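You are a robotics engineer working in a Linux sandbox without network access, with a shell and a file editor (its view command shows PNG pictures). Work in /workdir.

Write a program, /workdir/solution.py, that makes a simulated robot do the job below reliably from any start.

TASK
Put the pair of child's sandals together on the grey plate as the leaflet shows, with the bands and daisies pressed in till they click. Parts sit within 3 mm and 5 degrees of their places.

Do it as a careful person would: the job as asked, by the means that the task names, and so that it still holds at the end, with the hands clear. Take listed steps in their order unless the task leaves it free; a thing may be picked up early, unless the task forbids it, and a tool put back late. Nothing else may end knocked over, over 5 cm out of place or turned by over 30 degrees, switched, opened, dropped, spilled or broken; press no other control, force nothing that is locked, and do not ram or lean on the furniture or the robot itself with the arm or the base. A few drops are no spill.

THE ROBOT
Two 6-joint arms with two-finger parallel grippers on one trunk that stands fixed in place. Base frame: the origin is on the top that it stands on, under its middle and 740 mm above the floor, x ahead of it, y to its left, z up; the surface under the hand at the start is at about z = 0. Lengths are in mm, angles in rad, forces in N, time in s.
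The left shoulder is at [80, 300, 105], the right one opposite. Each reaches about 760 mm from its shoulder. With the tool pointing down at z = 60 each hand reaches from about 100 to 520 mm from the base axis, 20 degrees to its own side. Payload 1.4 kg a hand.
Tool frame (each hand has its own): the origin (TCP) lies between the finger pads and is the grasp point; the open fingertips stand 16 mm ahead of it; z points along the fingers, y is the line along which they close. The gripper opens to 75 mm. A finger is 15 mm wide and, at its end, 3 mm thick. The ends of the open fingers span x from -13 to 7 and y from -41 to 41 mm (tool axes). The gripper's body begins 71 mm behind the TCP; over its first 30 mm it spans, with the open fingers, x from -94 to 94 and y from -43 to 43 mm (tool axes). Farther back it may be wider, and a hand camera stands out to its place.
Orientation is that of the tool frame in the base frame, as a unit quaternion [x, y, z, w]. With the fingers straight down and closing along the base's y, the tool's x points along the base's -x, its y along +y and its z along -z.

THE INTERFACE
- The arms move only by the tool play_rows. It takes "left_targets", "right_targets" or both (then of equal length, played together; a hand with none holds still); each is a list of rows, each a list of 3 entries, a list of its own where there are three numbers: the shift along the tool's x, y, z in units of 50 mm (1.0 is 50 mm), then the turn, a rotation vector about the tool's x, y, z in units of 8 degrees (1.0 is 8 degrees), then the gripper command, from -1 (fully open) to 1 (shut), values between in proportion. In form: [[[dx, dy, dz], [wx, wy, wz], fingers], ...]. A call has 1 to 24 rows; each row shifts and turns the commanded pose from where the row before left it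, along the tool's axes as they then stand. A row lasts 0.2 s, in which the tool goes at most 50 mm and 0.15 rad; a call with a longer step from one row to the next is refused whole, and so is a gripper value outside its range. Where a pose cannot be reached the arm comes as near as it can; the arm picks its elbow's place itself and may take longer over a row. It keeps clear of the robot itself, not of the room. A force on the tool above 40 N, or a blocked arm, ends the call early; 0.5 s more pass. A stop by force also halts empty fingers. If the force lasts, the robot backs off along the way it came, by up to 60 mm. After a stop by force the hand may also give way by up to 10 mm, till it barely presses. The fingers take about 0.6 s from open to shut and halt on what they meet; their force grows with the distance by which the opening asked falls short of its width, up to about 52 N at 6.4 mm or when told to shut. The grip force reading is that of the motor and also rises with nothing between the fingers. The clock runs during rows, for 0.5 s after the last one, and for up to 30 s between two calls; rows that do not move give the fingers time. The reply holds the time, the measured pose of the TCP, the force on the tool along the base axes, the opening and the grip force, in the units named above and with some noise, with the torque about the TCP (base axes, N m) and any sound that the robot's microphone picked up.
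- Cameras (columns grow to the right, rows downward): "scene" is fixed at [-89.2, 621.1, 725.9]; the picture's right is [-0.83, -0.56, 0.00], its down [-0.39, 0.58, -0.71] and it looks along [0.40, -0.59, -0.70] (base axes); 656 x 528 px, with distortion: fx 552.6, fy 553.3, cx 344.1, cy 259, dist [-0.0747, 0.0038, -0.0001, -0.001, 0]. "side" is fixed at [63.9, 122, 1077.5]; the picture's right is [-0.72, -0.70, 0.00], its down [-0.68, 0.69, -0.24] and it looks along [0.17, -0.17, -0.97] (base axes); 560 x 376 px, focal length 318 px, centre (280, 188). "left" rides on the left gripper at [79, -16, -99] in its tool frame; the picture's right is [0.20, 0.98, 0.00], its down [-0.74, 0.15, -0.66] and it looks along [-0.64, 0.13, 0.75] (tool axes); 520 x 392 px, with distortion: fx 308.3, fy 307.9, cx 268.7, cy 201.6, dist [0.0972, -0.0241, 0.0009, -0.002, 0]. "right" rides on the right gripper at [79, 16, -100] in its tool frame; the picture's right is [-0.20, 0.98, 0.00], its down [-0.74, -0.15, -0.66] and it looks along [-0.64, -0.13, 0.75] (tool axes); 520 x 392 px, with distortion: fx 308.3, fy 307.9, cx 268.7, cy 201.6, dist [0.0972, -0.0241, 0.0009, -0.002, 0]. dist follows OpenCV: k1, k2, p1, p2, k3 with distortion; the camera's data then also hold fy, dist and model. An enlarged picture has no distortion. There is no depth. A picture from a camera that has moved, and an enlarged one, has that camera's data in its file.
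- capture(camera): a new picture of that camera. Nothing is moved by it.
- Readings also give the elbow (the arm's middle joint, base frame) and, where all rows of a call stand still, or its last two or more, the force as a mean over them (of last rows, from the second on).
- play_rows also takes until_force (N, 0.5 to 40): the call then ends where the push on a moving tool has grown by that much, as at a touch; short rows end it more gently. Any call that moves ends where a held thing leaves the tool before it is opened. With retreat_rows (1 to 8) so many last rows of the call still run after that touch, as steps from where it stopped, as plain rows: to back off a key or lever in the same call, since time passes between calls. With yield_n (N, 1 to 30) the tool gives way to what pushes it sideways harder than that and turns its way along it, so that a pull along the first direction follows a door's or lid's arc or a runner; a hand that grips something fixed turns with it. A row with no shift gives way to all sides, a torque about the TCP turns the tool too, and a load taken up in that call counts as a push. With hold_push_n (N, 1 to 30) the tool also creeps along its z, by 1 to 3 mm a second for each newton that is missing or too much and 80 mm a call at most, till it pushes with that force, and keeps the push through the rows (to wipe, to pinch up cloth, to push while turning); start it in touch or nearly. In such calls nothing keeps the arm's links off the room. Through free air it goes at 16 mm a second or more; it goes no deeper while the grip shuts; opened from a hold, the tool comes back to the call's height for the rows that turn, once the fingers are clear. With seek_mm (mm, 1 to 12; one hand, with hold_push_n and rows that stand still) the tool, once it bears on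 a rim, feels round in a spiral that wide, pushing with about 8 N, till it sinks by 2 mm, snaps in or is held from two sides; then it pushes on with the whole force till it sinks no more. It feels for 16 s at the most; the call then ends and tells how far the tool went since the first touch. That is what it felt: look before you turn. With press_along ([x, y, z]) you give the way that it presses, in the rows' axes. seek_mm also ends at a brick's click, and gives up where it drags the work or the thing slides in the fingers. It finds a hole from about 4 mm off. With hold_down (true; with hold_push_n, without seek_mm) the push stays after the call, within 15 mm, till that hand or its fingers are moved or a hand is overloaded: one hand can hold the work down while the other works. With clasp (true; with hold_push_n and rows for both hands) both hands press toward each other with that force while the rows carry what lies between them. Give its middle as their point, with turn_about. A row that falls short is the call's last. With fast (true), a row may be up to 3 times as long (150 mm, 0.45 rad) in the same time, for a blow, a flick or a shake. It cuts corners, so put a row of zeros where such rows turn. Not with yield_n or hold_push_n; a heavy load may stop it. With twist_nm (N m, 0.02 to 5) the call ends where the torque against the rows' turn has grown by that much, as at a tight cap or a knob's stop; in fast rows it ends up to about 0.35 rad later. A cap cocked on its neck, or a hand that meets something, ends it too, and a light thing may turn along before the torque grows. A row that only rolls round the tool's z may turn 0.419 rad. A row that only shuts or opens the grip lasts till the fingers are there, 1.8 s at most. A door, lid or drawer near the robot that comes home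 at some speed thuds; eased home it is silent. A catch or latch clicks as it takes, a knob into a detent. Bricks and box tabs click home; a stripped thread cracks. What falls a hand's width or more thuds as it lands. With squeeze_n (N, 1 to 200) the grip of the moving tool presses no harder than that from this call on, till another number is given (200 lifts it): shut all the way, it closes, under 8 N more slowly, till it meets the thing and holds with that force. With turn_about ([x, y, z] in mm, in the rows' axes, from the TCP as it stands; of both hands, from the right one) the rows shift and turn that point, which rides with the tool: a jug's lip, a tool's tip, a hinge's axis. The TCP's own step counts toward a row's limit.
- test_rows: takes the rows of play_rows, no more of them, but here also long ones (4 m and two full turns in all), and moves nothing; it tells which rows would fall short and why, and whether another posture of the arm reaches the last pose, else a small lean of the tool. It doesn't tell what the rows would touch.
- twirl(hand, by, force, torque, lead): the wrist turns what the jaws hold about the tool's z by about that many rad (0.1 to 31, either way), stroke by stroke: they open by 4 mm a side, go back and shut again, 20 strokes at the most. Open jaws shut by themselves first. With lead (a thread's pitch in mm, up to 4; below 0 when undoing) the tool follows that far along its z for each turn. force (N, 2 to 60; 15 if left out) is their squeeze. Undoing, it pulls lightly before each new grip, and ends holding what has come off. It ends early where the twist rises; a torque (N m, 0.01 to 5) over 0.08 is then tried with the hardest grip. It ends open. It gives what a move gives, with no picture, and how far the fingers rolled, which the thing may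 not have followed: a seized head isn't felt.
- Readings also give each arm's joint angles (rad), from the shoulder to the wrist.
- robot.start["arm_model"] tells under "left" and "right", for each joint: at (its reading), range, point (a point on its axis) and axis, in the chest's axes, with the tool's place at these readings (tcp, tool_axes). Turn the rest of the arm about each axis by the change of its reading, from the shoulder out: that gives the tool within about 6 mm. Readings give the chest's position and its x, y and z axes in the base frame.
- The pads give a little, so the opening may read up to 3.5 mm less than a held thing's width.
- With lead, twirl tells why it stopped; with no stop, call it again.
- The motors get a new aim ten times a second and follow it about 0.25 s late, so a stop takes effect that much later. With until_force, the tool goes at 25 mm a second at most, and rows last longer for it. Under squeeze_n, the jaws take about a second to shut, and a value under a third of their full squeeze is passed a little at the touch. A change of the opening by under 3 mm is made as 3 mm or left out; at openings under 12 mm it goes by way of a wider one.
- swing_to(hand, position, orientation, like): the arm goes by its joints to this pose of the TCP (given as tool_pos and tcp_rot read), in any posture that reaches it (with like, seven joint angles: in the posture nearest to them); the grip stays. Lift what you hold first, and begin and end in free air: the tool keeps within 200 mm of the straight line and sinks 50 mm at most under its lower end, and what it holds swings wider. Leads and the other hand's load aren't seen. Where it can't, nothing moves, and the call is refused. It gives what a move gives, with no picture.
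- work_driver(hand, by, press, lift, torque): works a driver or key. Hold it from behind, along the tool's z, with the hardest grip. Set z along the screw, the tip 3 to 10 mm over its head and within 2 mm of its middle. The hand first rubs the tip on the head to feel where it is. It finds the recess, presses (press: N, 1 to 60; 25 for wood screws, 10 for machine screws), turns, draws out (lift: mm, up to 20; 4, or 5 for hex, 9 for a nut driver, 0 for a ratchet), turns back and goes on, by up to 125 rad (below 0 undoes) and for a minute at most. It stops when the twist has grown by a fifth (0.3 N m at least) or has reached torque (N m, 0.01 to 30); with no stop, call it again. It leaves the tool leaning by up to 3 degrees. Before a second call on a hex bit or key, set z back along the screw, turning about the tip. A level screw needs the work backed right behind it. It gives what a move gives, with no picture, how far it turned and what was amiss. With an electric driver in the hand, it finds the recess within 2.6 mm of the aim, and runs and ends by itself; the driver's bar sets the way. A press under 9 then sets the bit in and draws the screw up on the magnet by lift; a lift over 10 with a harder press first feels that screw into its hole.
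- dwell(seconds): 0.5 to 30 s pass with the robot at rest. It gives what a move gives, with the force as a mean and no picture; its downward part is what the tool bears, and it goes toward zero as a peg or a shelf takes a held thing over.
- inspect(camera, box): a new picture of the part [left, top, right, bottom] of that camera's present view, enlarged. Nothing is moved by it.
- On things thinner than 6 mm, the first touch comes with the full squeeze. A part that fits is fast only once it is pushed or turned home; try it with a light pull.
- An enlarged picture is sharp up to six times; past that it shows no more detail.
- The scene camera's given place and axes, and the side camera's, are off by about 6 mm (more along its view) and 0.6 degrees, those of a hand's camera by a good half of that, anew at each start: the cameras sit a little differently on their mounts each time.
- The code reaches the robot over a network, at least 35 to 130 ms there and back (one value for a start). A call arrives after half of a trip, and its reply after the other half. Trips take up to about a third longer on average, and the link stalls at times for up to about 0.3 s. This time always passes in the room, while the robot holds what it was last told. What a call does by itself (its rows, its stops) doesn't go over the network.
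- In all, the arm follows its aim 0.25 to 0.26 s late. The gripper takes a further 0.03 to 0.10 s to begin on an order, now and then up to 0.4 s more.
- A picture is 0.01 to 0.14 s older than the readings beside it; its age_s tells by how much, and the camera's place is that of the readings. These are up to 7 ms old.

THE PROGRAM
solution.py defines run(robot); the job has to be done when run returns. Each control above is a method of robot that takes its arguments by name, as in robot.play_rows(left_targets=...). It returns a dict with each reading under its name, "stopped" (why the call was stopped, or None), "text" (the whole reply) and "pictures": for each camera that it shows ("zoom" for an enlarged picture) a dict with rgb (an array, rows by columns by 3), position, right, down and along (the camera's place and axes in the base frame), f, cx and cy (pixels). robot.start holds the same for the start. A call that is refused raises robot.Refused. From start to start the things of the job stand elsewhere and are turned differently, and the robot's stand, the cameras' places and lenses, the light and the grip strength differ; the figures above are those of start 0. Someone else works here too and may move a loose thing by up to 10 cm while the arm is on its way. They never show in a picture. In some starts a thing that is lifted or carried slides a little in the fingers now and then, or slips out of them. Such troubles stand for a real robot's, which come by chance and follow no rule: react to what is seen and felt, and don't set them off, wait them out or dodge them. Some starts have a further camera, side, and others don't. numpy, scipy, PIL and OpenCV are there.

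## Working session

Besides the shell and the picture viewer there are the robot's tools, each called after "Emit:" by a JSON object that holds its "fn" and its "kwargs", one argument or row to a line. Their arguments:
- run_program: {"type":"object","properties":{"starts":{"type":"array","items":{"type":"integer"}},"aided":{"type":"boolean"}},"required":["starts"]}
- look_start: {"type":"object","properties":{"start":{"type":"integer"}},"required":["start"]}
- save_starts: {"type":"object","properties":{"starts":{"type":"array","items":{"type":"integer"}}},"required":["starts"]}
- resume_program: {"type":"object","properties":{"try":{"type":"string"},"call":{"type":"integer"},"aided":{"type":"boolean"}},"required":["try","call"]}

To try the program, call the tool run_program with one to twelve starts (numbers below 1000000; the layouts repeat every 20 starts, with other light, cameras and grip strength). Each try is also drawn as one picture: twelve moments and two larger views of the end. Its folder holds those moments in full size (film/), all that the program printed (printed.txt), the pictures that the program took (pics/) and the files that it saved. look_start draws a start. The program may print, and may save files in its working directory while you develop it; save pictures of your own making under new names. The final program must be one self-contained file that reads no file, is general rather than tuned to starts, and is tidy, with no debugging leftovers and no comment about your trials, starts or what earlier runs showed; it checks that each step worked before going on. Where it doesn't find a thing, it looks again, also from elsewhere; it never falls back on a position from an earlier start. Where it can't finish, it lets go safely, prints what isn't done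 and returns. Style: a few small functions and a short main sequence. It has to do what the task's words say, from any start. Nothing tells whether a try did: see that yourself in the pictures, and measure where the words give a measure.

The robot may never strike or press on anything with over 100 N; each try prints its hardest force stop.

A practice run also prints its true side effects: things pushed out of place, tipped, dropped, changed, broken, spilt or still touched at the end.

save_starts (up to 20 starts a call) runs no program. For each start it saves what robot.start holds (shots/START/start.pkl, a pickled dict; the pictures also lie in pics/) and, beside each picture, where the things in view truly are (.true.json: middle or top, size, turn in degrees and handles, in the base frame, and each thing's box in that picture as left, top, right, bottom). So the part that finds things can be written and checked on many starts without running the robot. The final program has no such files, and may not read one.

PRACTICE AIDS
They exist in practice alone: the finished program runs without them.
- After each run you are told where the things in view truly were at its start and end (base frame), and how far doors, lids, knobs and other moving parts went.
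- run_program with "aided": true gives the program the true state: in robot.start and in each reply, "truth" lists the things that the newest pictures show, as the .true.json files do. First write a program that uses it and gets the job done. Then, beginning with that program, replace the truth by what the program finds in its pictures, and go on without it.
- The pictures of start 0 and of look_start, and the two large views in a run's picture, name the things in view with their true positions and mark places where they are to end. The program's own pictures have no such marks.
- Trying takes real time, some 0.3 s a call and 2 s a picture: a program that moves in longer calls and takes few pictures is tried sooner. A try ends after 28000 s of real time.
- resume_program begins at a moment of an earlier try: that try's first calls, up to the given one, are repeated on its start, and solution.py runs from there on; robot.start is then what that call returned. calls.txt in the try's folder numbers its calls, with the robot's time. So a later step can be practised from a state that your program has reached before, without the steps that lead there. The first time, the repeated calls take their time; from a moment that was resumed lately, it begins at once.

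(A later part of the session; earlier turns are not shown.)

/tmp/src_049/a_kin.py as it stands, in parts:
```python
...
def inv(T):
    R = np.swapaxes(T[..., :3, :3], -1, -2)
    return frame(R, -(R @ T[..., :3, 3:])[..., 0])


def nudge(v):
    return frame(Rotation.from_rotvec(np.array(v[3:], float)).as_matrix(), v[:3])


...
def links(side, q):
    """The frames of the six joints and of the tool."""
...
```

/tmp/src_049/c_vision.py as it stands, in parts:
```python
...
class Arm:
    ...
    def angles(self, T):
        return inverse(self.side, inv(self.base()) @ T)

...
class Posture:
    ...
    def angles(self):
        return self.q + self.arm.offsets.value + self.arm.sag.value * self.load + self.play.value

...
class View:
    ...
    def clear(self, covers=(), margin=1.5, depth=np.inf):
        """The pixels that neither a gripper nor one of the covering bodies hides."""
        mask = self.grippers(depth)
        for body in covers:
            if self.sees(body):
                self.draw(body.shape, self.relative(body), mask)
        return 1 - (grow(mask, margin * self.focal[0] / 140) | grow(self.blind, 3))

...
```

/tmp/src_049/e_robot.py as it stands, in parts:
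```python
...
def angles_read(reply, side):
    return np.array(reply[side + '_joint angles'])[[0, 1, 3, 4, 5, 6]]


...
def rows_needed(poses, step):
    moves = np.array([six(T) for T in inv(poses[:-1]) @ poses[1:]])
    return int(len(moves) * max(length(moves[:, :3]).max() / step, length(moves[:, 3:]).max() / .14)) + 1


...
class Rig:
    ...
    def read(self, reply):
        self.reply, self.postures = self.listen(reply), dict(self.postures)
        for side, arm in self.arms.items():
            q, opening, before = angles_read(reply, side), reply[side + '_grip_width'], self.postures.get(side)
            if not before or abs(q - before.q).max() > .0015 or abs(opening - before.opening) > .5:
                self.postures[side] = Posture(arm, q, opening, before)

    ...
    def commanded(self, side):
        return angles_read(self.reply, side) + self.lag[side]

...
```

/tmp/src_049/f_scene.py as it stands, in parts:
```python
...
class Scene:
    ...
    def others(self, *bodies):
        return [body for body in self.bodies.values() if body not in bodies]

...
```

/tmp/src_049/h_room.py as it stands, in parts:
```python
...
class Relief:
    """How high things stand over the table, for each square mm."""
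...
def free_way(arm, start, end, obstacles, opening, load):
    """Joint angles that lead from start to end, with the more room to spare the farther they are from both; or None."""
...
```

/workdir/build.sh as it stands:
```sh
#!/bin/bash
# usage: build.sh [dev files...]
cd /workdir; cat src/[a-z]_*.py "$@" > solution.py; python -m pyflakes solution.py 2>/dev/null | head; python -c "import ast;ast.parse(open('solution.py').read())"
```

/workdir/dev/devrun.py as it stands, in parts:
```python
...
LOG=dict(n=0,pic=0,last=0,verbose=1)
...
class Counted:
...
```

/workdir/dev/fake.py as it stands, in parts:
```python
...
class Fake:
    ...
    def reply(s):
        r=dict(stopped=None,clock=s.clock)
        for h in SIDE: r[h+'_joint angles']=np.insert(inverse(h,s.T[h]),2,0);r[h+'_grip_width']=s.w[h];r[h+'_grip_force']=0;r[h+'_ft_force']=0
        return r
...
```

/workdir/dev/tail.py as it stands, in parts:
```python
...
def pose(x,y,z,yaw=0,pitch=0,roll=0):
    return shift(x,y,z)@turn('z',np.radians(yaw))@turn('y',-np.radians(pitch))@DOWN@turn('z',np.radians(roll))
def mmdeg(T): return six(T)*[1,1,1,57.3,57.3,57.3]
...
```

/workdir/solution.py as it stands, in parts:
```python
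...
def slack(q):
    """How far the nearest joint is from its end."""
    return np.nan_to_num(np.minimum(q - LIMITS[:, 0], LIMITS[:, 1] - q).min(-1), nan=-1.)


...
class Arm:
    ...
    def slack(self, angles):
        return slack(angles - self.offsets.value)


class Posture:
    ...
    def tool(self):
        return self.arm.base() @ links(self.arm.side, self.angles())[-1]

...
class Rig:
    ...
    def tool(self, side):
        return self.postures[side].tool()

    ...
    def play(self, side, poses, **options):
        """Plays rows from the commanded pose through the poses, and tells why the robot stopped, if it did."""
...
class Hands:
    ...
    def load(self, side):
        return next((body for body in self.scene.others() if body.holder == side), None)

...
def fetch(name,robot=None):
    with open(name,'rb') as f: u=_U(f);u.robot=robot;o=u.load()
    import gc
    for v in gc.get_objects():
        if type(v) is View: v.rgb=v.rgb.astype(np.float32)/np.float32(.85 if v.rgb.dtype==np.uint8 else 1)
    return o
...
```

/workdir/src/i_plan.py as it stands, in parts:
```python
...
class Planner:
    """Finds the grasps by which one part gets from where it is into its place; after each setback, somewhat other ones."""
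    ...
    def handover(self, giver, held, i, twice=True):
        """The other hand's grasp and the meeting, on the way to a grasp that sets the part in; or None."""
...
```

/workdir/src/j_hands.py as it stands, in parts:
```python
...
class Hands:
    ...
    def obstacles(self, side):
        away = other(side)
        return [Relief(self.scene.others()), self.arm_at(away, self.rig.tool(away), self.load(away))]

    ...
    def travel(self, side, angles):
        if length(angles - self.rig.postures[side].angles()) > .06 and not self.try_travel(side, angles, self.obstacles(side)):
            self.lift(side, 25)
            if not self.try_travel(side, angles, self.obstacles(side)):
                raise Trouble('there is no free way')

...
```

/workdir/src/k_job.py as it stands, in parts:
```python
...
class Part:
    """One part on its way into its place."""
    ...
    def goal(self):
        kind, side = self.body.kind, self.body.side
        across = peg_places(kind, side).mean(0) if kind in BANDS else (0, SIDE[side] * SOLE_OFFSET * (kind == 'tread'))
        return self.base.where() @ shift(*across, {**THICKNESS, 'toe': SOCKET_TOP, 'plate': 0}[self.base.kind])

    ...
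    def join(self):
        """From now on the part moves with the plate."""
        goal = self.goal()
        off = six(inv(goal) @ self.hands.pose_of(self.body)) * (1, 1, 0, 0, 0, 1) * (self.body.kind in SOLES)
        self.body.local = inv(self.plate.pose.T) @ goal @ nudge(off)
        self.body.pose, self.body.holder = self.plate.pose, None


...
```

```bash
cd /workdir && cat > /tmp/q.py <<'E'
import sys; sys.path.insert(0,'/workdir')
import solution as S, numpy as np
np.set_printoptions(precision=3,suppress=True,linewidth=200)
for n in (122,123,124,125,126,127,128,129,130,131,154,156):
    sc,views,body,ben,sure,_=S.fetch('/workdir/runs/053_start110/s%03d.pkl'%n)
    P=views[0].postures
    for s in ('left','right'):
        if s=='left' or 126<n<132: print(n,s,P[s].q,'slack %.3f'%S.slack(P[s].q),P[s].tool()[:3,3].round(),P[s].play.value if hasattr(P[s].play,'value') else '')
h=S.fetch('/workdir/runs/053_start110/t806.pkl')
print(h.rig.reply['right_joint angles'])
E
python /tmp/q.py; python - <<'E'
import pickle
s=pickle.load(open('/workdir/shots/10/start.pkl','rb'))
for side in ('left','right'):
    print([j['range'] for j in s['arm_model'][side]['joints']] if 'joints' in s['arm_model'][side] else s['arm_model'][side])
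E
cat src/h_room.py
```

```text
122 left [0.178 0.815 0.911 1.189 1.513 0.307] slack 0.346 [521. 198.  60.] [-0.  0.  0.  0.  0. -0.]
123 left [0.171 0.801 1.018 1.098 1.482 0.298] slack 0.437 [518. 197.  40.] [ 0. -0. -0. -0. -0.  0.]
124 left [-0.12   1.11   0.611  1.414  0.988  1.543] slack 0.121 [576. 235.  53.] [-0. -0.  0.  0.  0. -0.]
125 left [-0.103  1.222  0.475  1.428  1.     1.562] slack 0.075 [589. 229.  30.] [ 0.  0.  0.  0. -0. -0.]
126 left [-0.08   1.218  0.508  1.44   0.974  1.555] slack 0.095 [580. 213.  27.] [-0.  0.  0.  0.  0. -0.]
127 left [-0.08   1.084  0.572  1.464  0.977  1.555] slack 0.071 [572. 213.  77.] [-0.  0.  0.  0.  0. -0.]
127 right [-0.492 -0.298  1.88   1.44   1.588 -0.017] slack 0.095 [ 210. -387.  171.] [ 0. -0.  0.  0. -0.  0.]
128 left [-0.08   1.08   0.574  1.456  0.977  1.555] slack 0.079 [573. 213.  78.] [-0.  0.  0.  0.  0. -0.]
128 right [0.415 1.028 1.082 0.138 0.374 0.895] slack 0.339 [486.  75.  81.] [ 0. -0.  0.  0. -0.  0.]
129 left [-0.082  1.061  0.457  1.436  0.979  1.555] slack 0.057 [592. 216. 117.] [ 0.     0.     0.     0.     0.    -0.001]
129 right [0.67  0.728 1.11  0.326 1.45  1.833] slack 0.226 [520. 156. 177.] [-0. -0. -0. -0.  0.  0.]
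130 left [ 0.251 -0.047  1.857  0.775  0.958  1.592] slack 0.467 [371.  87. 203.] [ 0.  0.  0.  0. -0. -0.]
130 right [ 0.456  0.19   2.192 -0.646  0.55   0.792] slack 0.515 [346.  23. 178.] [-0. -0. -0. -0.  0.  0.]
131 left [ 0.251 -0.047  1.857  0.775  0.958  1.592] slack 0.467 [371.  87. 203.] [ 0.     0.     0.    -0.001  0.     0.   ]
131 right [ 0.496  0.229  2.15  -0.641  0.578  0.799] slack 0.543 [346.  41. 176.] [ 0.001 -0.    -0.    -0.    -0.     0.002]
154 left [0.475 0.557 1.337 0.935 1.583 0.028] slack 0.600 [452. 106.  60.] [-0. -0. -0. -0. -0.  0.]
156 left [0.443 1.035 0.578 1.468 1.497 0.009] slack 0.067 [474.  97.  44.] [-0.  0. -0. -0.  0. -0.]
[-0.492, -0.312, 0.0, 1.887, 1.447, 1.59, -0.014]
{'at': [0.00524, 0.43005, 0.0, 1.3179, 1.38736, 1.56277, 0.01187], 'range': [[-2.58309, 3.01942], [-1.53589, 2.05949], [0.0, 0.0], [0.03491, 3.05433], [-1.53589, 1.53589], [0.03491, 3.10669], [-2.05949, 2.05949]], 'point': [[60.0, 300.0, -40.9], [80.0, 299.9, 0.0], [80.0, 299.9, 0.0], [190.1, 299.3, 240.0], [441.8, 298.0, 255.9], [481.8, 297.8, 182.2], [442.5, 297.7, 146.6]], 'axis': [[0.0, 0.0, -1.0], [0.0053, 1.0, 0.0], [0.0, 0.0, 0.0], [0.0053, 1.0, 0.0], [0.0053, 1.0, 0.0], [1.0, -0.0053, 0.0064], [-0.0064, 0.008, 0.9999]], 'slides': [False, False, False, False, False, False, False], 'tcp': [399.3, 296.4, 15.4], 'tool_axes': [[-1.0, -0.0066, -0.0063], [-0.0066, 0.9999, -0.0081], [0.0064, -0.008, -0.9999]]}
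{'at': [0.00524, 0.43214, 0.0, 1.27339, 1.4275, 1.56504, 0.01326], 'range': [[-2.58309, 3.01942], [-1.53589, 2.05949], [0.0, 0.0], [0.03491, 3.05433], [-1.53589, 1.53589], [0.03491, 3.10669], [-2.05949, 2.05949]], 'point': [[60.0, -300.0, -40.9], [80.0, -299.9, 0.0], [80.0, -299.9, 0.0], [190.5, -299.3, 239.8], [441.4, -298.0, 266.3], [481.5, -297.8, 192.7], [442.3, -297.8, 157.0]], 'axis': [[0.0, 0.0, 1.0], [-0.0053, 1.0, 0.0], [0.0, 0.0, 0.0], [-0.0053, 1.0, 0.0], [-0.0053, 1.0, 0.0], [-1.0, -0.0053, -0.0086], [0.0086, 0.0058, -0.9999]], 'slides': [False, False, False, False, False, False, False], 'tcp': [399.5, -296.7, 25.7], 'tool_axes': [[-0.9999, 0.008, -0.0086], [0.008, 1.0, 0.0059], [0.0086, 0.0058, -0.9999]]}


# ---------------------------------------------------------------- keeping clear

FINE, COARSE = 1, 5
SWEEP = (560, 560, 480, 330, 260, 170)


@functools.cache
def gripper_skin(side, opening):
    """Points on a gripper: close together on the fingertips, wide apart on the rest."""
    def skin(pieces, spacing):
        faces = [piece[corners] for piece in pieces for corners in ConvexHull(piece).simplices]
        return thin_out(np.vstack([fill(face, spacing) for face in faces]), spacing)

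    pieces = gripper_pieces(side, opening)
    tips, rest = skin([pieces[0], pieces[3]], 2.5), skin(pieces[1:3] + pieces[4:], 8)
    return np.vstack([tips, rest[rest[:, 2] > -14]]), rest[rest[:, 2] <= -14]


def gripper_balls(side, T, opening):
    return list(zip([apply(T, points) for points in gripper_skin(side, int(opening + .9))], (FINE, COARSE)))


def arm_balls(arm, angles, opening, load=None):
    """An arm and what it holds as groups of balls: their centres and their radius."""
    tool = arm.base() @ links(arm.side, angles)[-1]
    carried = [(apply(tool @ load.pose.T, some(load.shape.cloud, 400)), COARSE)] if load else []
    return gripper_balls(arm.side, tool, opening) + [(arm.limbs(angles), LIMB)] + carried


def folded(side, angles):
    """Whether the hand's camera comes too near its own forearm."""
    frames = links(side, angles)
    return length(apply(frames[2], LIMBS[1][1]) - apply(frames[-1], [(88, -16 * SIDE[side], -110)])).min(-1) < 75


class Balls:
    """Groups of balls that stand still."""

    def __init__(self, groups):
        self.trees = [(cKDTree(centres), radius) for centres, radius in groups]

    def hits(self, points, radius):
        hit = np.zeros(points.shape[:-1], bool)
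        for tree, own in self.trees:
            reach = radius + own + 2
            near = ((points > tree.mins - reach) & (points < tree.maxes + reach)).all(-1)
            hit[near] |= tree.query(points[near], distance_upper_bound=reach)[0] < reach
        return hit


class Relief:
    """How high things stand over the table, for each square mm."""
    CORNER, SIZE = np.array([-250, -850]), np.array([1100, 1700])

    def __init__(self, bodies):
        clouds = [apply(body.where(), body.shape.cloud) for body in bodies if not body.holder]
        wall = along(np.array([165, -900, 700]), np.array([165, 900, 700]), 1)
        clouds += [apply(body.pose.T, wall) for body in bodies if body.kind == 'leaflet']
        clouds += [at_height(circle(55, 200) + (x, y), top) for x, y, top in ((0, 0, 900), (60, 300, 140), (60, -300, 140))]
        points, heights = np.vstack(clouds), np.zeros(self.SIZE, np.float32)
        np.maximum.at(heights, self.cells(points), points[:, 2])
        self.widened = {0: cv2.morphologyEx(heights, cv2.MORPH_CLOSE, np.ones((6, 6), np.uint8)[1:, 1:])}

    def cells(self, points):
        return tuple(np.clip(points[..., k] - self.CORNER[k], 0, self.SIZE[k] - 1).astype(int) for k in (0, 1))

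    def under(self, points, radius):
        if radius not in self.widened:
            self.widened[radius] = cv2.dilate(self.widened[0], np.ones((2 * radius + 1,) * 2, np.uint8))
        return self.widened[radius][self.cells(points)]

    def hits(self, points, radius):
        return points[..., 2] < self.under(points, radius) + radius - FINE


def clear_of(obstacles, groups, extra=0):
    """For each of many postures, whether its balls touch none of the obstacles."""
    clear = np.ones(len(groups[0][0]), bool)
    for obstacle, (centres, radius) in itertools.product(obstacles, groups):
        clear[clear] = ~obstacle.hits(centres[clear], radius + extra).any(-1)
    return clear


def free_way(arm, start, end, obstacles, opening, load):
    """Joint angles that lead from start to end, with the more room to spare the farther they are from both; or None."""
    def free(steps):
        away = np.minimum(length((steps - start) * SWEEP), length((steps - end) * SWEEP))
        clear = (away < 50) | ~folded(arm.side, steps) & (arm.slack(steps) > .03)
        for beyond, extra in ((110, 9), (60, 4), (15, 0)):
            i = np.flatnonzero(clear & (away > beyond))
            clear[i], away[i] = clear_of(obstacles, arm_balls(arm, steps[i], opening, load), extra), 0
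        return clear

    random, ends = np.random.default_rng(0), np.array([start, end])
    raised = np.vstack([ends + by * np.array([0, -1, .5, 0, 0, 0]) for by in (.1, .2, .45)])
    stops = np.vstack([raised, inverse(arm.side, links(arm.side, ends)[-1] @ shift(z=-30)), REST,
                       np.tile(raised, (4, 1)) + random.normal(0, .15, (24, 6)), raised.mean(0) + random.normal(0, .4, (40, 6))])
    stops = stops[arm.slack(stops) > .03]
    stops, checked = np.vstack([ends, stops[free(stops)]]), set()
    costs = length((stops[:, None] - stops) * SWEEP) + 60
    for _ in range(250):
        way, towards = [0], dijkstra(costs, indices=1, return_predecessors=True)[1]
        while way[-1] > 1 or len(way) == 1:
            way.append(towards[way[-1]])
        if way[-1] < 0:
            return None
        for a, b in zip(way, way[1:]):
            steps = np.linspace(stops[a], stops[b], int(costs[a, b] / 12))
            if (a, b) not in checked and not (free(steps[::4]).all() and free(steps).all()):
                costs[a, b] = costs[b, a] = np.inf
                break
            checked.add((a, b))
        else:
            return list(stops[way[1:]])
    return None


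def vantage(arm, now, points, obstacles, screens, backdrop, distances, other_eyes):
    """Free joint angles from which a hand's camera sees the points past the screens.

    The best come first: those that look from another side than the other eyes, and not against the backdrop."""
    random, n, middle = np.random.default_rng(0), 4000, points.mean(0)
    distance, tilt = random.uniform(*distances, n), np.arccos(random.uniform(.3, 1, n))
    cameras = (shift(*middle) @ turn('z', random.uniform(0, 2 * np.pi, n)) @ turn('y', np.pi - tilt)
               @ turn('z', random.uniform(0, 2 * np.pi, n)) @ shift(z=-distance) @ turn('x', random.uniform(-.35, 0, n)))
    angles = arm.angles(cameras @ inv(arm.mount.T))
    keep = np.flatnonzero((arm.slack(angles) > .08) & ~folded(arm.side, angles))[:600]
    cameras, angles, eyes = cameras[keep], angles[keep], cameras[keep, :3, 3]
    u, v, depth = np.moveaxis(apply(inv(cameras), points), -1, 0)
    seen = (abs(u) < .75 * depth) & (v > -.58 * depth) & (v < .25 * depth) & ((v < -.12 * depth) | (abs(u) < .2 * depth))
    lines = points[:, None] + unit(eyes[:, None] - points)[:, :, None] * np.arange(12, 170, 6.)[:, None]
    for screen in screens:
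        seen &= ~screen.hits(lines, 0).any(-1)
    limbs = arm.limbs(angles)[:, None] - eyes[:, None, None]
    rays = unit(points - eyes[:, None])[:, :, None]
    seen &= ((length(np.cross(limbs, rays)) > LIMB) | ((limbs * rays).sum(-1) < 0)).all(-1)
    grazing = 2.5 * ramp(unit(eyes - middle)[:, 2], .65, .3)
    alike = sum(ramp(unit(eyes - middle) @ unit(eye - middle), .4, 1) for eye in other_eyes)
    seen_well = seen & ~backdrop.hits(points[:, None] + rays * np.arange(20, 400, 10.)[:, None], 0).any(-1)
    cost = 3 * (1 - seen_well.mean(1)) + 1.5 * alike + grazing + length(eyes - middle) / 300 + .05 * length(angles - now)
    for room, i in itertools.product((22, 13), np.argsort(cost)):
        if seen[i].mean() > .3 and clear_of(obstacles, arm_balls(arm, angles[i:i + 1], 75), room)[0]:
            yield angles[i]
```

```bash
cd /workdir && sed -n '784,793p' runs/053_start110/calls.txt; sed -n '60,100p' dev/devrun.py; python mo.py 053_start110 124 125 126 127 128; sed -n 1,60p src/c_vision.py | grep -n "class Arm" ; grep -n "class Arm" -A45 src/*.py | cut -d- -f3- | head -80
```

```text
784 939.0 s play_rows
785 939.8 s play_rows
786 940.8 s play_rows
787 941.6 s play_rows
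788 942.4 s play_rows
789 943.4 s play_rows
790 943.5 s inspect
791 945.3 s play_rows
792 946.1 s play_rows
793 947.1 s play_rows
            for p in real_order(hands):
                if p.body.pose is not p.plate.pose: dbg_part(p);p.assemble()
            for side in SIDE: Sandal(hands,side).square_up()
        except Exception as e: dbg_error(e);print('STOPPED',e)
        withdraw(hands)
    else: real_run(robot)
    print('.'+' '*1450)
    print('clicks',LOG['hands'].rig.clicks,'troubles',LOG.get('troubles',0),'errors',LOG.get('errors',0),'heard',[(n,h) for n,h,_ in LOG.get('events',[]) if h and h!='snap'])
42:class Arm:
src/c_vision.py:42:class Arm:
    """What the pictures have shown of how an arm truly stands for its readings."""

    def __init__(self, side, mount):
        self.side, self.given_mount, self.foot = side, mount, shift(60, 300 * SIDE[side])
        self.stand = Pose(self.foot @ nudge((0, 0, 0, .003 * SIDE[side], -.012, 0)), (9, 3, 1.5, .003, .004, 1e-6))
        self.offsets = Offsets((.008, .008, .01, .03, .028, .04), (-.005, .002, .005, 0, 0, 0))
        self.sag = Offsets((1e-6, .001, .002, .008, .008, 1e-6), (0, .0005, .001, .007, .017, 0))
        self.mount = Pose(mount, (2.5, 2.5, 5, .006, .006, .005))

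    def unknowns(self):
        return [self.stand, self.offsets, self.sag, self.mount]

    def bend(self, q):
        return self.offsets.value + self.sag.value * weight_torques(self.side, q)

    def base(self):
        return self.stand.T @ inv(self.foot)

    def angles(self, T):
        return inverse(self.side, inv(self.base()) @ T)

    def limbs(self, angles):
        """The centres of balls that hold the arm up to the wrist."""
        frames = links(self.side, angles)
        return np.concatenate([apply(self.base() @ frames[k], centres) for k, centres in LIMBS], -2)

    def slack(self, angles):
        return slack(angles - self.offsets.value)


class Posture:
    """An arm at one moment."""

    def __init__(self, arm, q, opening, before=None):
        self.arm, self.q, self.opening = arm, q, opening
        self.load, self.joints = weight_torques(arm.side, q), joint_twists(arm.side, q)
        self.play = Offsets(PLAY, before.play.value * np.exp(-length(q - before.q) / .5) if before else 0.)

    def angles(self):
        return self.q + self.arm.offsets.value + self.arm.sag.value * self.load + self.play.value

    def tool(self):
        return self.arm.base() @ links(self.arm.side, self.angles())[-1]

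    def effects(self):
```

View /workdir/pics/m.png

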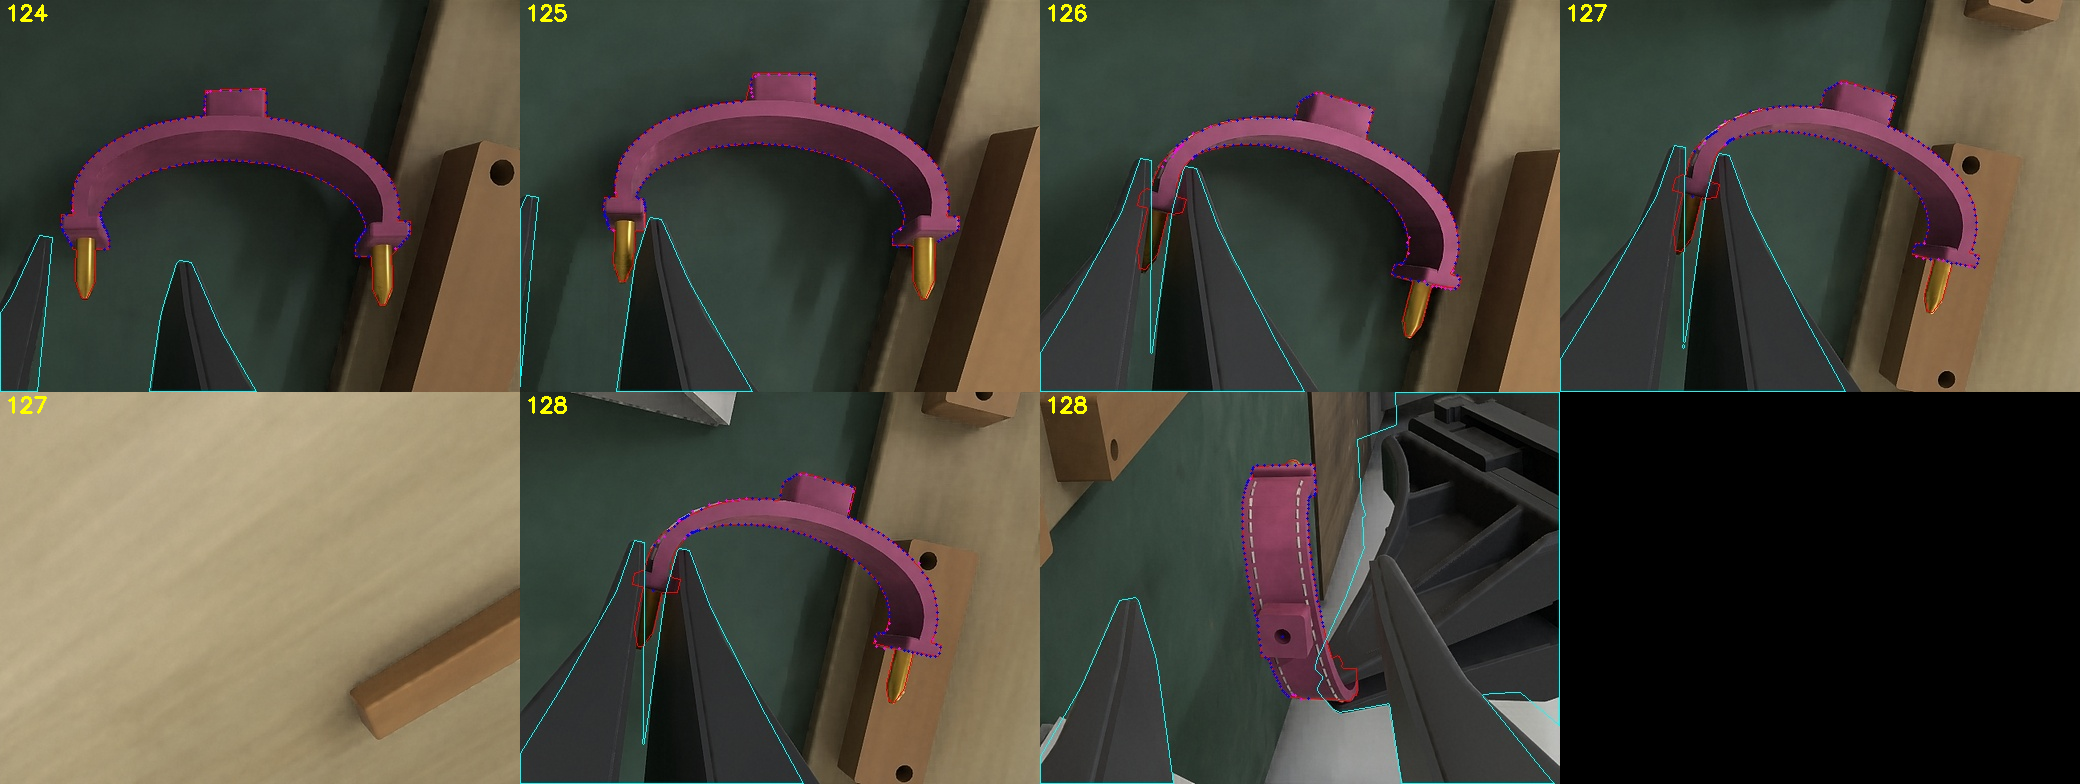

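```bash
cd /workdir && cat > dev/t110.py <<'E'

def run(robot):
    np.set_printoptions(precision=3,suppress=True,linewidth=200)
    robot=Counted(robot);LOG['cfg']={}
    hands=fetch('/workdir/runs/053_start110/t760.pkl',robot)
    sc,views,body,ben,sure,_=fetch('/workdir/runs/053_start110/s126.pkl')
    rig=hands.rig;rig.postures=dict(views[0].postures);rig.arms={s:p.arm for s,p in rig.postures.items()};rig.fingers['left']=1.
    rig.read(robot.start);hands.scene=sc
    print(robot.start['text'])
    real=robot.r.play_rows
    class R:
        def __getattr__(s,k): return getattr(robot,k)
        def play_rows(s,**kw):
            rows=kw.get('left_targets') or kw.get('right_targets')
            r=real(**kw);print('ROWS',len(rows),np.array([a+b for a,b,_ in rows]).sum(0));print('\n'.join(l for l in r['text'].split('\n') if not l.startswith(('right','chest'))));return r
    rig.robot=R()
    p=Part(hands,'toe','left');p.setbacks=2
    body.pose.T=body.pose.T@nudge((0,0,0,0,0,0))
    p.plan=Planner(rig,body,p.goal(),Relief(sc.others(body)),2)
    j,meeting=p.plan.handover('left',inv(body.pose.T),body.grasp)
    print('meeting',mmdeg(meeting))
    a=rig.arms['left'].angles(meeting@inv(body.pose.T));print('to',a)
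    print(free_way(rig.arms['left'],rig.postures['left'].angles(),a,hands.obstacles('left'),7,body))
    hands.travel('left',a)
    print('now',rig.postures['left'].angles())
E
./build.sh dev/tail.py dev/devrun.py dev/t110.py
```

```text
(no output)
```

Emit:
{"fn": "resume_program", "kwargs": {
  "try": "053_start110",
  "call": 789
}}

```text
start 110: the program ran to its end; ended at 948 s after 2 calls; force stops 0; side effects: sandal toe l is still touched; picture: runs/054_start110/film.png
truly, at the start (base frame, mm): sandal assembly plate middle [330.0, -75.0, 8.0], turned -90.0 degrees; left sandal tread middle [275.0, 54.0, 26.0], turned 42.0 degrees; left cork platform middle [323.0, 207.0, 23.0], turned 0.0 degrees; left footbed middle [323.0, 307.0, 19.0], turned 0.0 degrees; right sandal tread middle [269.0, -236.0, 26.0], turned -179.0 degrees; right cork platform middle [317.0, -365.0, 23.0], turned 3.0 degrees; right footbed middle [322.0, -465.0, 19.0], turned 3.0 degrees; instep band middle [478.0, 372.0, 13.0], turned -114.0 degrees; middle band middle [501.0, 103.0, 32.0], turned 0.0 degrees; left toe band middle [546.0, 220.0, 25.0], turned 86.0 degrees; daisy stud middle [462.0, 93.0, 15.0], turned -29.0 degrees; instep band middle [553.0, -469.0, 8.0], turned -166.0 degrees; middle band middle [490.0, -252.0, 32.0], turned 3.0 degrees; right toe band middle [495.0, -362.0, 31.0], turned 3.0 degrees; daisy stud middle [453.0, -300.0, 17.0], turned -92.0 degrees; right sandal parts board middle [359.0, -363.0, 11.0], turned -87.0 degrees
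truly, at the end (base frame, mm): sandal assembly plate middle [330.0, -75.0, 8.0], turned -90.0 degrees; left sandal tread middle [329.0, -26.0, 21.0], turned 0.0 degrees; left cork platform middle [329.0, -26.0, 21.0], turned 0.0 degrees; left footbed middle [328.0, -26.0, 31.0], turned 0.0 degrees; right sandal tread middle [329.0, -126.0, 21.0], turned -1.0 degrees; right cork platform middle [329.0, -126.0, 21.0], turned -1.0 degrees; right footbed middle [329.0, -126.0, 31.0], turned -1.0 degrees; instep band middle [322.0, -22.0, 51.0], turned 0.0 degrees; middle band middle [362.0, -25.0, 43.0], turned 0.0 degrees; left toe band middle [543.0, 199.0, 61.0], turned -106.0 degrees; daisy stud middle [461.0, 93.0, 14.0], turned -30.0 degrees; instep band middle [322.0, -130.0, 51.0], turned -2.0 degrees; middle band middle [362.0, -127.0, 43.0], turned 179.0 degrees; right toe band middle [495.0, -362.0, 31.0], turned 3.0 degrees; daisy stud middle [454.0, -300.0, 17.0], turned -93.0 degrees; left sandal parts board middle [358.0, 208.0, 11.0], turned -90.0 degrees
clock: 943.4
left_tool_pos: [582.6, 211.5, 31.0]
left_tcp_rot: [0.7, -0.651, 0.21, 0.206]
left_ft_force: [-3.0, -0.9, -2.3]
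left_mean force: [-2.52, -0.92, -3.32]
left_ft_torque: [-0.02, -0.68, 0.02]
left_grip_width: 6.7
left_grip_force: 38.3
left_joint angles: [-0.08, 1.218, 0.0, 0.508, 1.44, 0.974, 1.555]
left_elbow: [326.8, 320.9, 196.2]
right_tool_pos: [211.0, -384.8, 171.1]
right_tcp_rot: [0.235, 0.97, -0.023, 0.055]
right_ft_force: [-0.7, 0.2, 0.4]
right_mean force: [0.16, 0.04, -0.07]
right_ft_torque: [-0.01, 0.02, -0.01]
right_grip_width: 10.0
right_grip_force: 0.0
right_joint angles: [-0.492, -0.298, 0.0, 1.88, 1.442, 1.588, -0.016]
right_elbow: [9.1, -273.1, 357.0]
left joints allow a turn about the tool's z of: [0.0, -0.349]
chest position: [0.0, 0.0, 105.1]
chest axes: [[1.0, 0.0, 0.0], [0.0, 1.0, 0.0], [0.0, 0.0, 1.0]]
meeting [331.723  -0.355 130.485  34.656 -98.664  76.676]
to [0.493 0.167 1.857 0.608 0.917 1.533]
[array([-0.085,  1.032,  0.623,  1.469,  0.973,  1.513]), array([0.493, 0.167, 1.857, 0.608, 0.917, 1.533])]
ROWS 10 [ 6.679  3.317 -0.075  1.247  1.743  5.537]
clock: 947.1
left_tool_pos: [572.8, 211.7, 81.2]
left_tcp_rot: [0.696, -0.655, 0.222, 0.191]
left_ft_force: [5.5, 0.7, 0.1]
left_ft_torque: [0.03, -0.43, 0.04]
left_grip_width: 6.7
left_grip_force: 38.2
left_joint angles: [-0.08, 1.077, 0.0, 0.583, 1.466, 0.977, 1.555]
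left_elbow: [312.0, 320.0, 230.1]
left hand out of reach, approached as far as the arm can: row 2 (row 2: joint 4 at its end (1 is at the shoulder); short by 26.0 mm and 0.035 rad)
left joints allow a turn about the tool's z of: [0.0, -0.349]
ROWS 1 [0 0 0 0 0 0]
clock: 947.9
left_tool_pos: [572.8, 211.6, 81.2]
left_tcp_rot: [0.696, -0.655, 0.222, 0.191]
left_ft_force: [4.3, 0.9, -0.4]
left_mean force: [4.83, 0.24, -0.65]
left_ft_torque: [0.07, -0.44, 0.03]
left_grip_width: 6.7
left_grip_force: 38.4
left_joint angles: [-0.08, 1.077, 0.0, 0.583, 1.466, 0.977, 1.555]
left_elbow: [312.0, 320.0, 230.1]
left joints allow a turn about the tool's z of: [0.0, -0.349]
[0] way left 2
now [-0.085  1.091  0.598  1.495  0.976  1.513]
```

```bash
cd /workdir && cat > dev/t110.py <<'E'

def run(robot):
    np.set_printoptions(precision=3,suppress=True,linewidth=200)
    hands=fetch('/workdir/runs/053_start110/t760.pkl',robot)
    rig=hands.rig;rig.read(robot.start);side='right'
    notes=[]
    class R:
        def play_rows(s,**kw):
            r=robot.play_rows(**kw)
            notes.extend([(k[:30],str(v)[:90]) for k,v in r.items() if 'reach' in k or 'reach' in str(v) and k!='text' or k=='stopped' and v]);return r
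    rig.robot=R()
    def to(q):
        q=np.array(q,float);a=rig.commanded(side)
        way=np.linspace(a,q,rows_needed(links(side,np.linspace(a,q,9))[-1],45)+1)[1:]
        notes.clear();rig.play(side,links(side,way)[-1]);print(q,'->',angles_read(rig.reply,side),notes)
    home=np.array([-.3,-.2,1.6,1.0,1.57,0])
    to(home)
    for k,vals in ((3,(1.42,1.45,1.47,1.49,1.52,1.3)),(5,(1.9,1.97,2.0,2.03,2.05,1.8)),(4,(.25,.15,.1,.07,.04,.3))):
        for v in vals:
            q=home.copy();q[k]=v;to(q)
        to(home)
    for v in (.8,.6,.5,.45,.4,.35,.6):
        q=home.copy();q[1]=.4;q[2]=v;to(q)
E
./build.sh dev/tail.py dev/devrun.py dev/t110.py
```

```text
(no output)
```

Emit:
{"fn": "resume_program", "kwargs": {
  "try": "053_start110",
  "call": 789
}}

```text
start 110: the program ran to its end; ended at 1005 s after 58 calls; force stops 0; side effects: sandal toe l is still touched; picture: runs/055_start110/film.png
truly, at the start (base frame, mm): sandal assembly plate middle [330.0, -75.0, 8.0], turned -90.0 degrees; left sandal tread middle [275.0, 54.0, 26.0], turned 42.0 degrees; left cork platform middle [323.0, 207.0, 23.0], turned 0.0 degrees; left footbed middle [323.0, 307.0, 19.0], turned 0.0 degrees; right sandal tread middle [269.0, -236.0, 26.0], turned -179.0 degrees; right cork platform middle [317.0, -365.0, 23.0], turned 3.0 degrees; right footbed middle [322.0, -465.0, 19.0], turned 3.0 degrees; instep band middle [478.0, 372.0, 13.0], turned -114.0 degrees; middle band middle [501.0, 103.0, 32.0], turned 0.0 degrees; left toe band middle [546.0, 220.0, 25.0], turned 86.0 degrees; daisy stud middle [462.0, 93.0, 15.0], turned -29.0 degrees; instep band middle [553.0, -469.0, 8.0], turned -166.0 degrees; middle band middle [490.0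, -252.0, 32.0], turned 3.0 degrees; right toe band middle [495.0, -362.0, 31.0], turned 3.0 degrees; daisy stud middle [453.0, -300.0, 17.0], turned -92.0 degrees; right sandal parts board middle [359.0, -363.0, 11.0], turned -87.0 degrees
truly, at the end (base frame, mm): sandal assembly plate middle [330.0, -75.0, 8.0], turned -90.0 degrees; left sandal tread middle [329.0, -26.0, 21.0], turned 0.0 degrees; left cork platform middle [329.0, -26.0, 21.0], turned 0.0 degrees; left footbed middle [328.0, -26.0, 31.0], turned 0.0 degrees; right sandal tread middle [329.0, -126.0, 21.0], turned -1.0 degrees; right cork platform middle [329.0, -126.0, 21.0], turned -1.0 degrees; right footbed middle [329.0, -126.0, 31.0], turned -1.0 degrees; instep band middle [322.0, -22.0, 51.0], turned 0.0 degrees; middle band middle [362.0, -25.0, 43.0], turned 0.0 degrees; left toe band middle [546.0, 198.0, 15.0], turned -50.0 degrees; daisy stud middle [458.0, 93.0, 14.0], turned -30.0 degrees; instep band middle [322.0, -130.0, 51.0], turned -2.0 degrees; middle band middle [362.0, -127.0, 43.0], turned 179.0 degrees; right toe band middle [495.0, -362.0, 31.0], turned 3.0 degrees; daisy stud middle [454.0, -300.0, 17.0], turned -93.0 degrees; left sandal parts board middle [355.0, 208.0, 11.0], turned -90.0 degrees
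 [-0.293 -0.188  1.581  1.011  1.573 -0.01 ] []
[-0.3  -0.2   1.6   1.42  1.57  0.  ] -> [-0.302 -0.206  1.614  1.4    1.566 -0.002] []
[-0.3  -0.2   1.6   1.45  1.57  0.  ] -> [-0.298 -0.202  1.602  1.44   1.569 -0.002] []
[-0.3  -0.2   1.6   1.47  1.57  0.  ] -> [-0.302 -0.204  1.604  1.457  1.567 -0.002] []
[-0.3  -0.2   1.6   1.49  1.57  0.  ] -> [-0.305 -0.202  1.6    1.487  1.566 -0.003] []
[-0.3  -0.2   1.6   1.52  1.57  0.  ] -> [-0.304 -0.199  1.597  1.515  1.566 -0.003] []
[-0.3  -0.2   1.6   1.3   1.57  0.  ] -> [-0.29  -0.206  1.606  1.311  1.571 -0.007] []
[-0.3  -0.2   1.6   1.    1.57  0.  ] -> [-0.297 -0.199  1.597  1.016  1.573 -0.01 ] []
[-0.3  -0.2   1.6   1.    1.57  1.9 ] -> [-0.305 -0.197  1.597  1.005  1.566  1.885] []
[-0.3  -0.2   1.6   1.    1.57  1.97] -> [-0.298 -0.199  1.597  1.005  1.567  1.967] []
[-0.3  -0.2   1.6   1.    1.57  2.  ] -> [-0.3   -0.197  1.597  1.005  1.567  1.986] []
[-0.3  -0.2   1.6   1.    1.57  2.03] -> [-0.298 -0.197  1.597  1.005  1.567  2.028] []
[-0.3  -0.2   1.6   1.    1.57  2.05] -> [-0.304 -0.199  1.597  1.005  1.566  2.04 ] []
[-0.3  -0.2   1.6   1.    1.57  1.8 ] -> [-0.3   -0.197  1.604  1.002  1.566  1.812] []
[-0.3  -0.2   1.6   1.    1.57  0.  ] -> [-0.302 -0.197  1.6    1.002  1.567  0.012] []
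[-0.3  -0.2   1.6   1.    0.25  0.  ] -> [-0.302 -0.19   1.585  1.016  0.26  -0.012] []
[-0.3  -0.2   1.6   1.    0.15  0.  ] -> [-0.3   -0.19   1.588  1.03   0.162 -0.023] []
[-0.3 -0.2  1.6  1.   0.1  0. ] -> [-0.302 -0.197  1.602  1.     0.105 -0.002] []
[-0.3  -0.2   1.6   1.    0.07  0.  ] -> [-0.3   -0.208  1.618  0.976  0.077  0.014] []
[-0.3  -0.2   1.6   1.    0.04  0.  ] -> [-0.297 -0.213  1.621  0.948  0.054  0.047] []
[-0.3 -0.2  1.6  1.   0.3  0. ] -> [-0.302 -0.195  1.597  1.018  0.276 -0.016] []
[-0.3  -0.2   1.6   1.    1.57  0.  ] -> [-0.3   -0.204  1.593  1.019  1.564 -0.007] []
[-0.3   0.4   0.8   1.    1.57  0.  ] -> [-0.304  0.407  0.789  1.014  1.56  -0.009] []
[-0.3   0.4   0.6   1.    1.57  0.  ] -> [-0.302  0.405  0.602  1.     1.562 -0.01 ] []
[-0.3   0.4   0.5   1.    1.57  0.  ] -> [-0.3    0.424  0.45   1.019  1.564 -0.009] []
[-0.3   0.4   0.45  1.    1.57  0.  ] -> [-0.298  0.41   0.445  1.018  1.564 -0.003] []
[-0.3   0.4   0.4   1.    1.57  0.  ] -> [-0.302  0.387  0.44   0.991  1.566 -0.005] []
[-0.3   0.4   0.35  1.    1.57  0.  ] -> [-0.295  0.41   0.316  1.     1.571 -0.003] []
[-0.3   0.4   0.6   1.    1.57  0.  ] -> [-0.3    0.394  0.604  0.997  1.567  0.   ] []
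```

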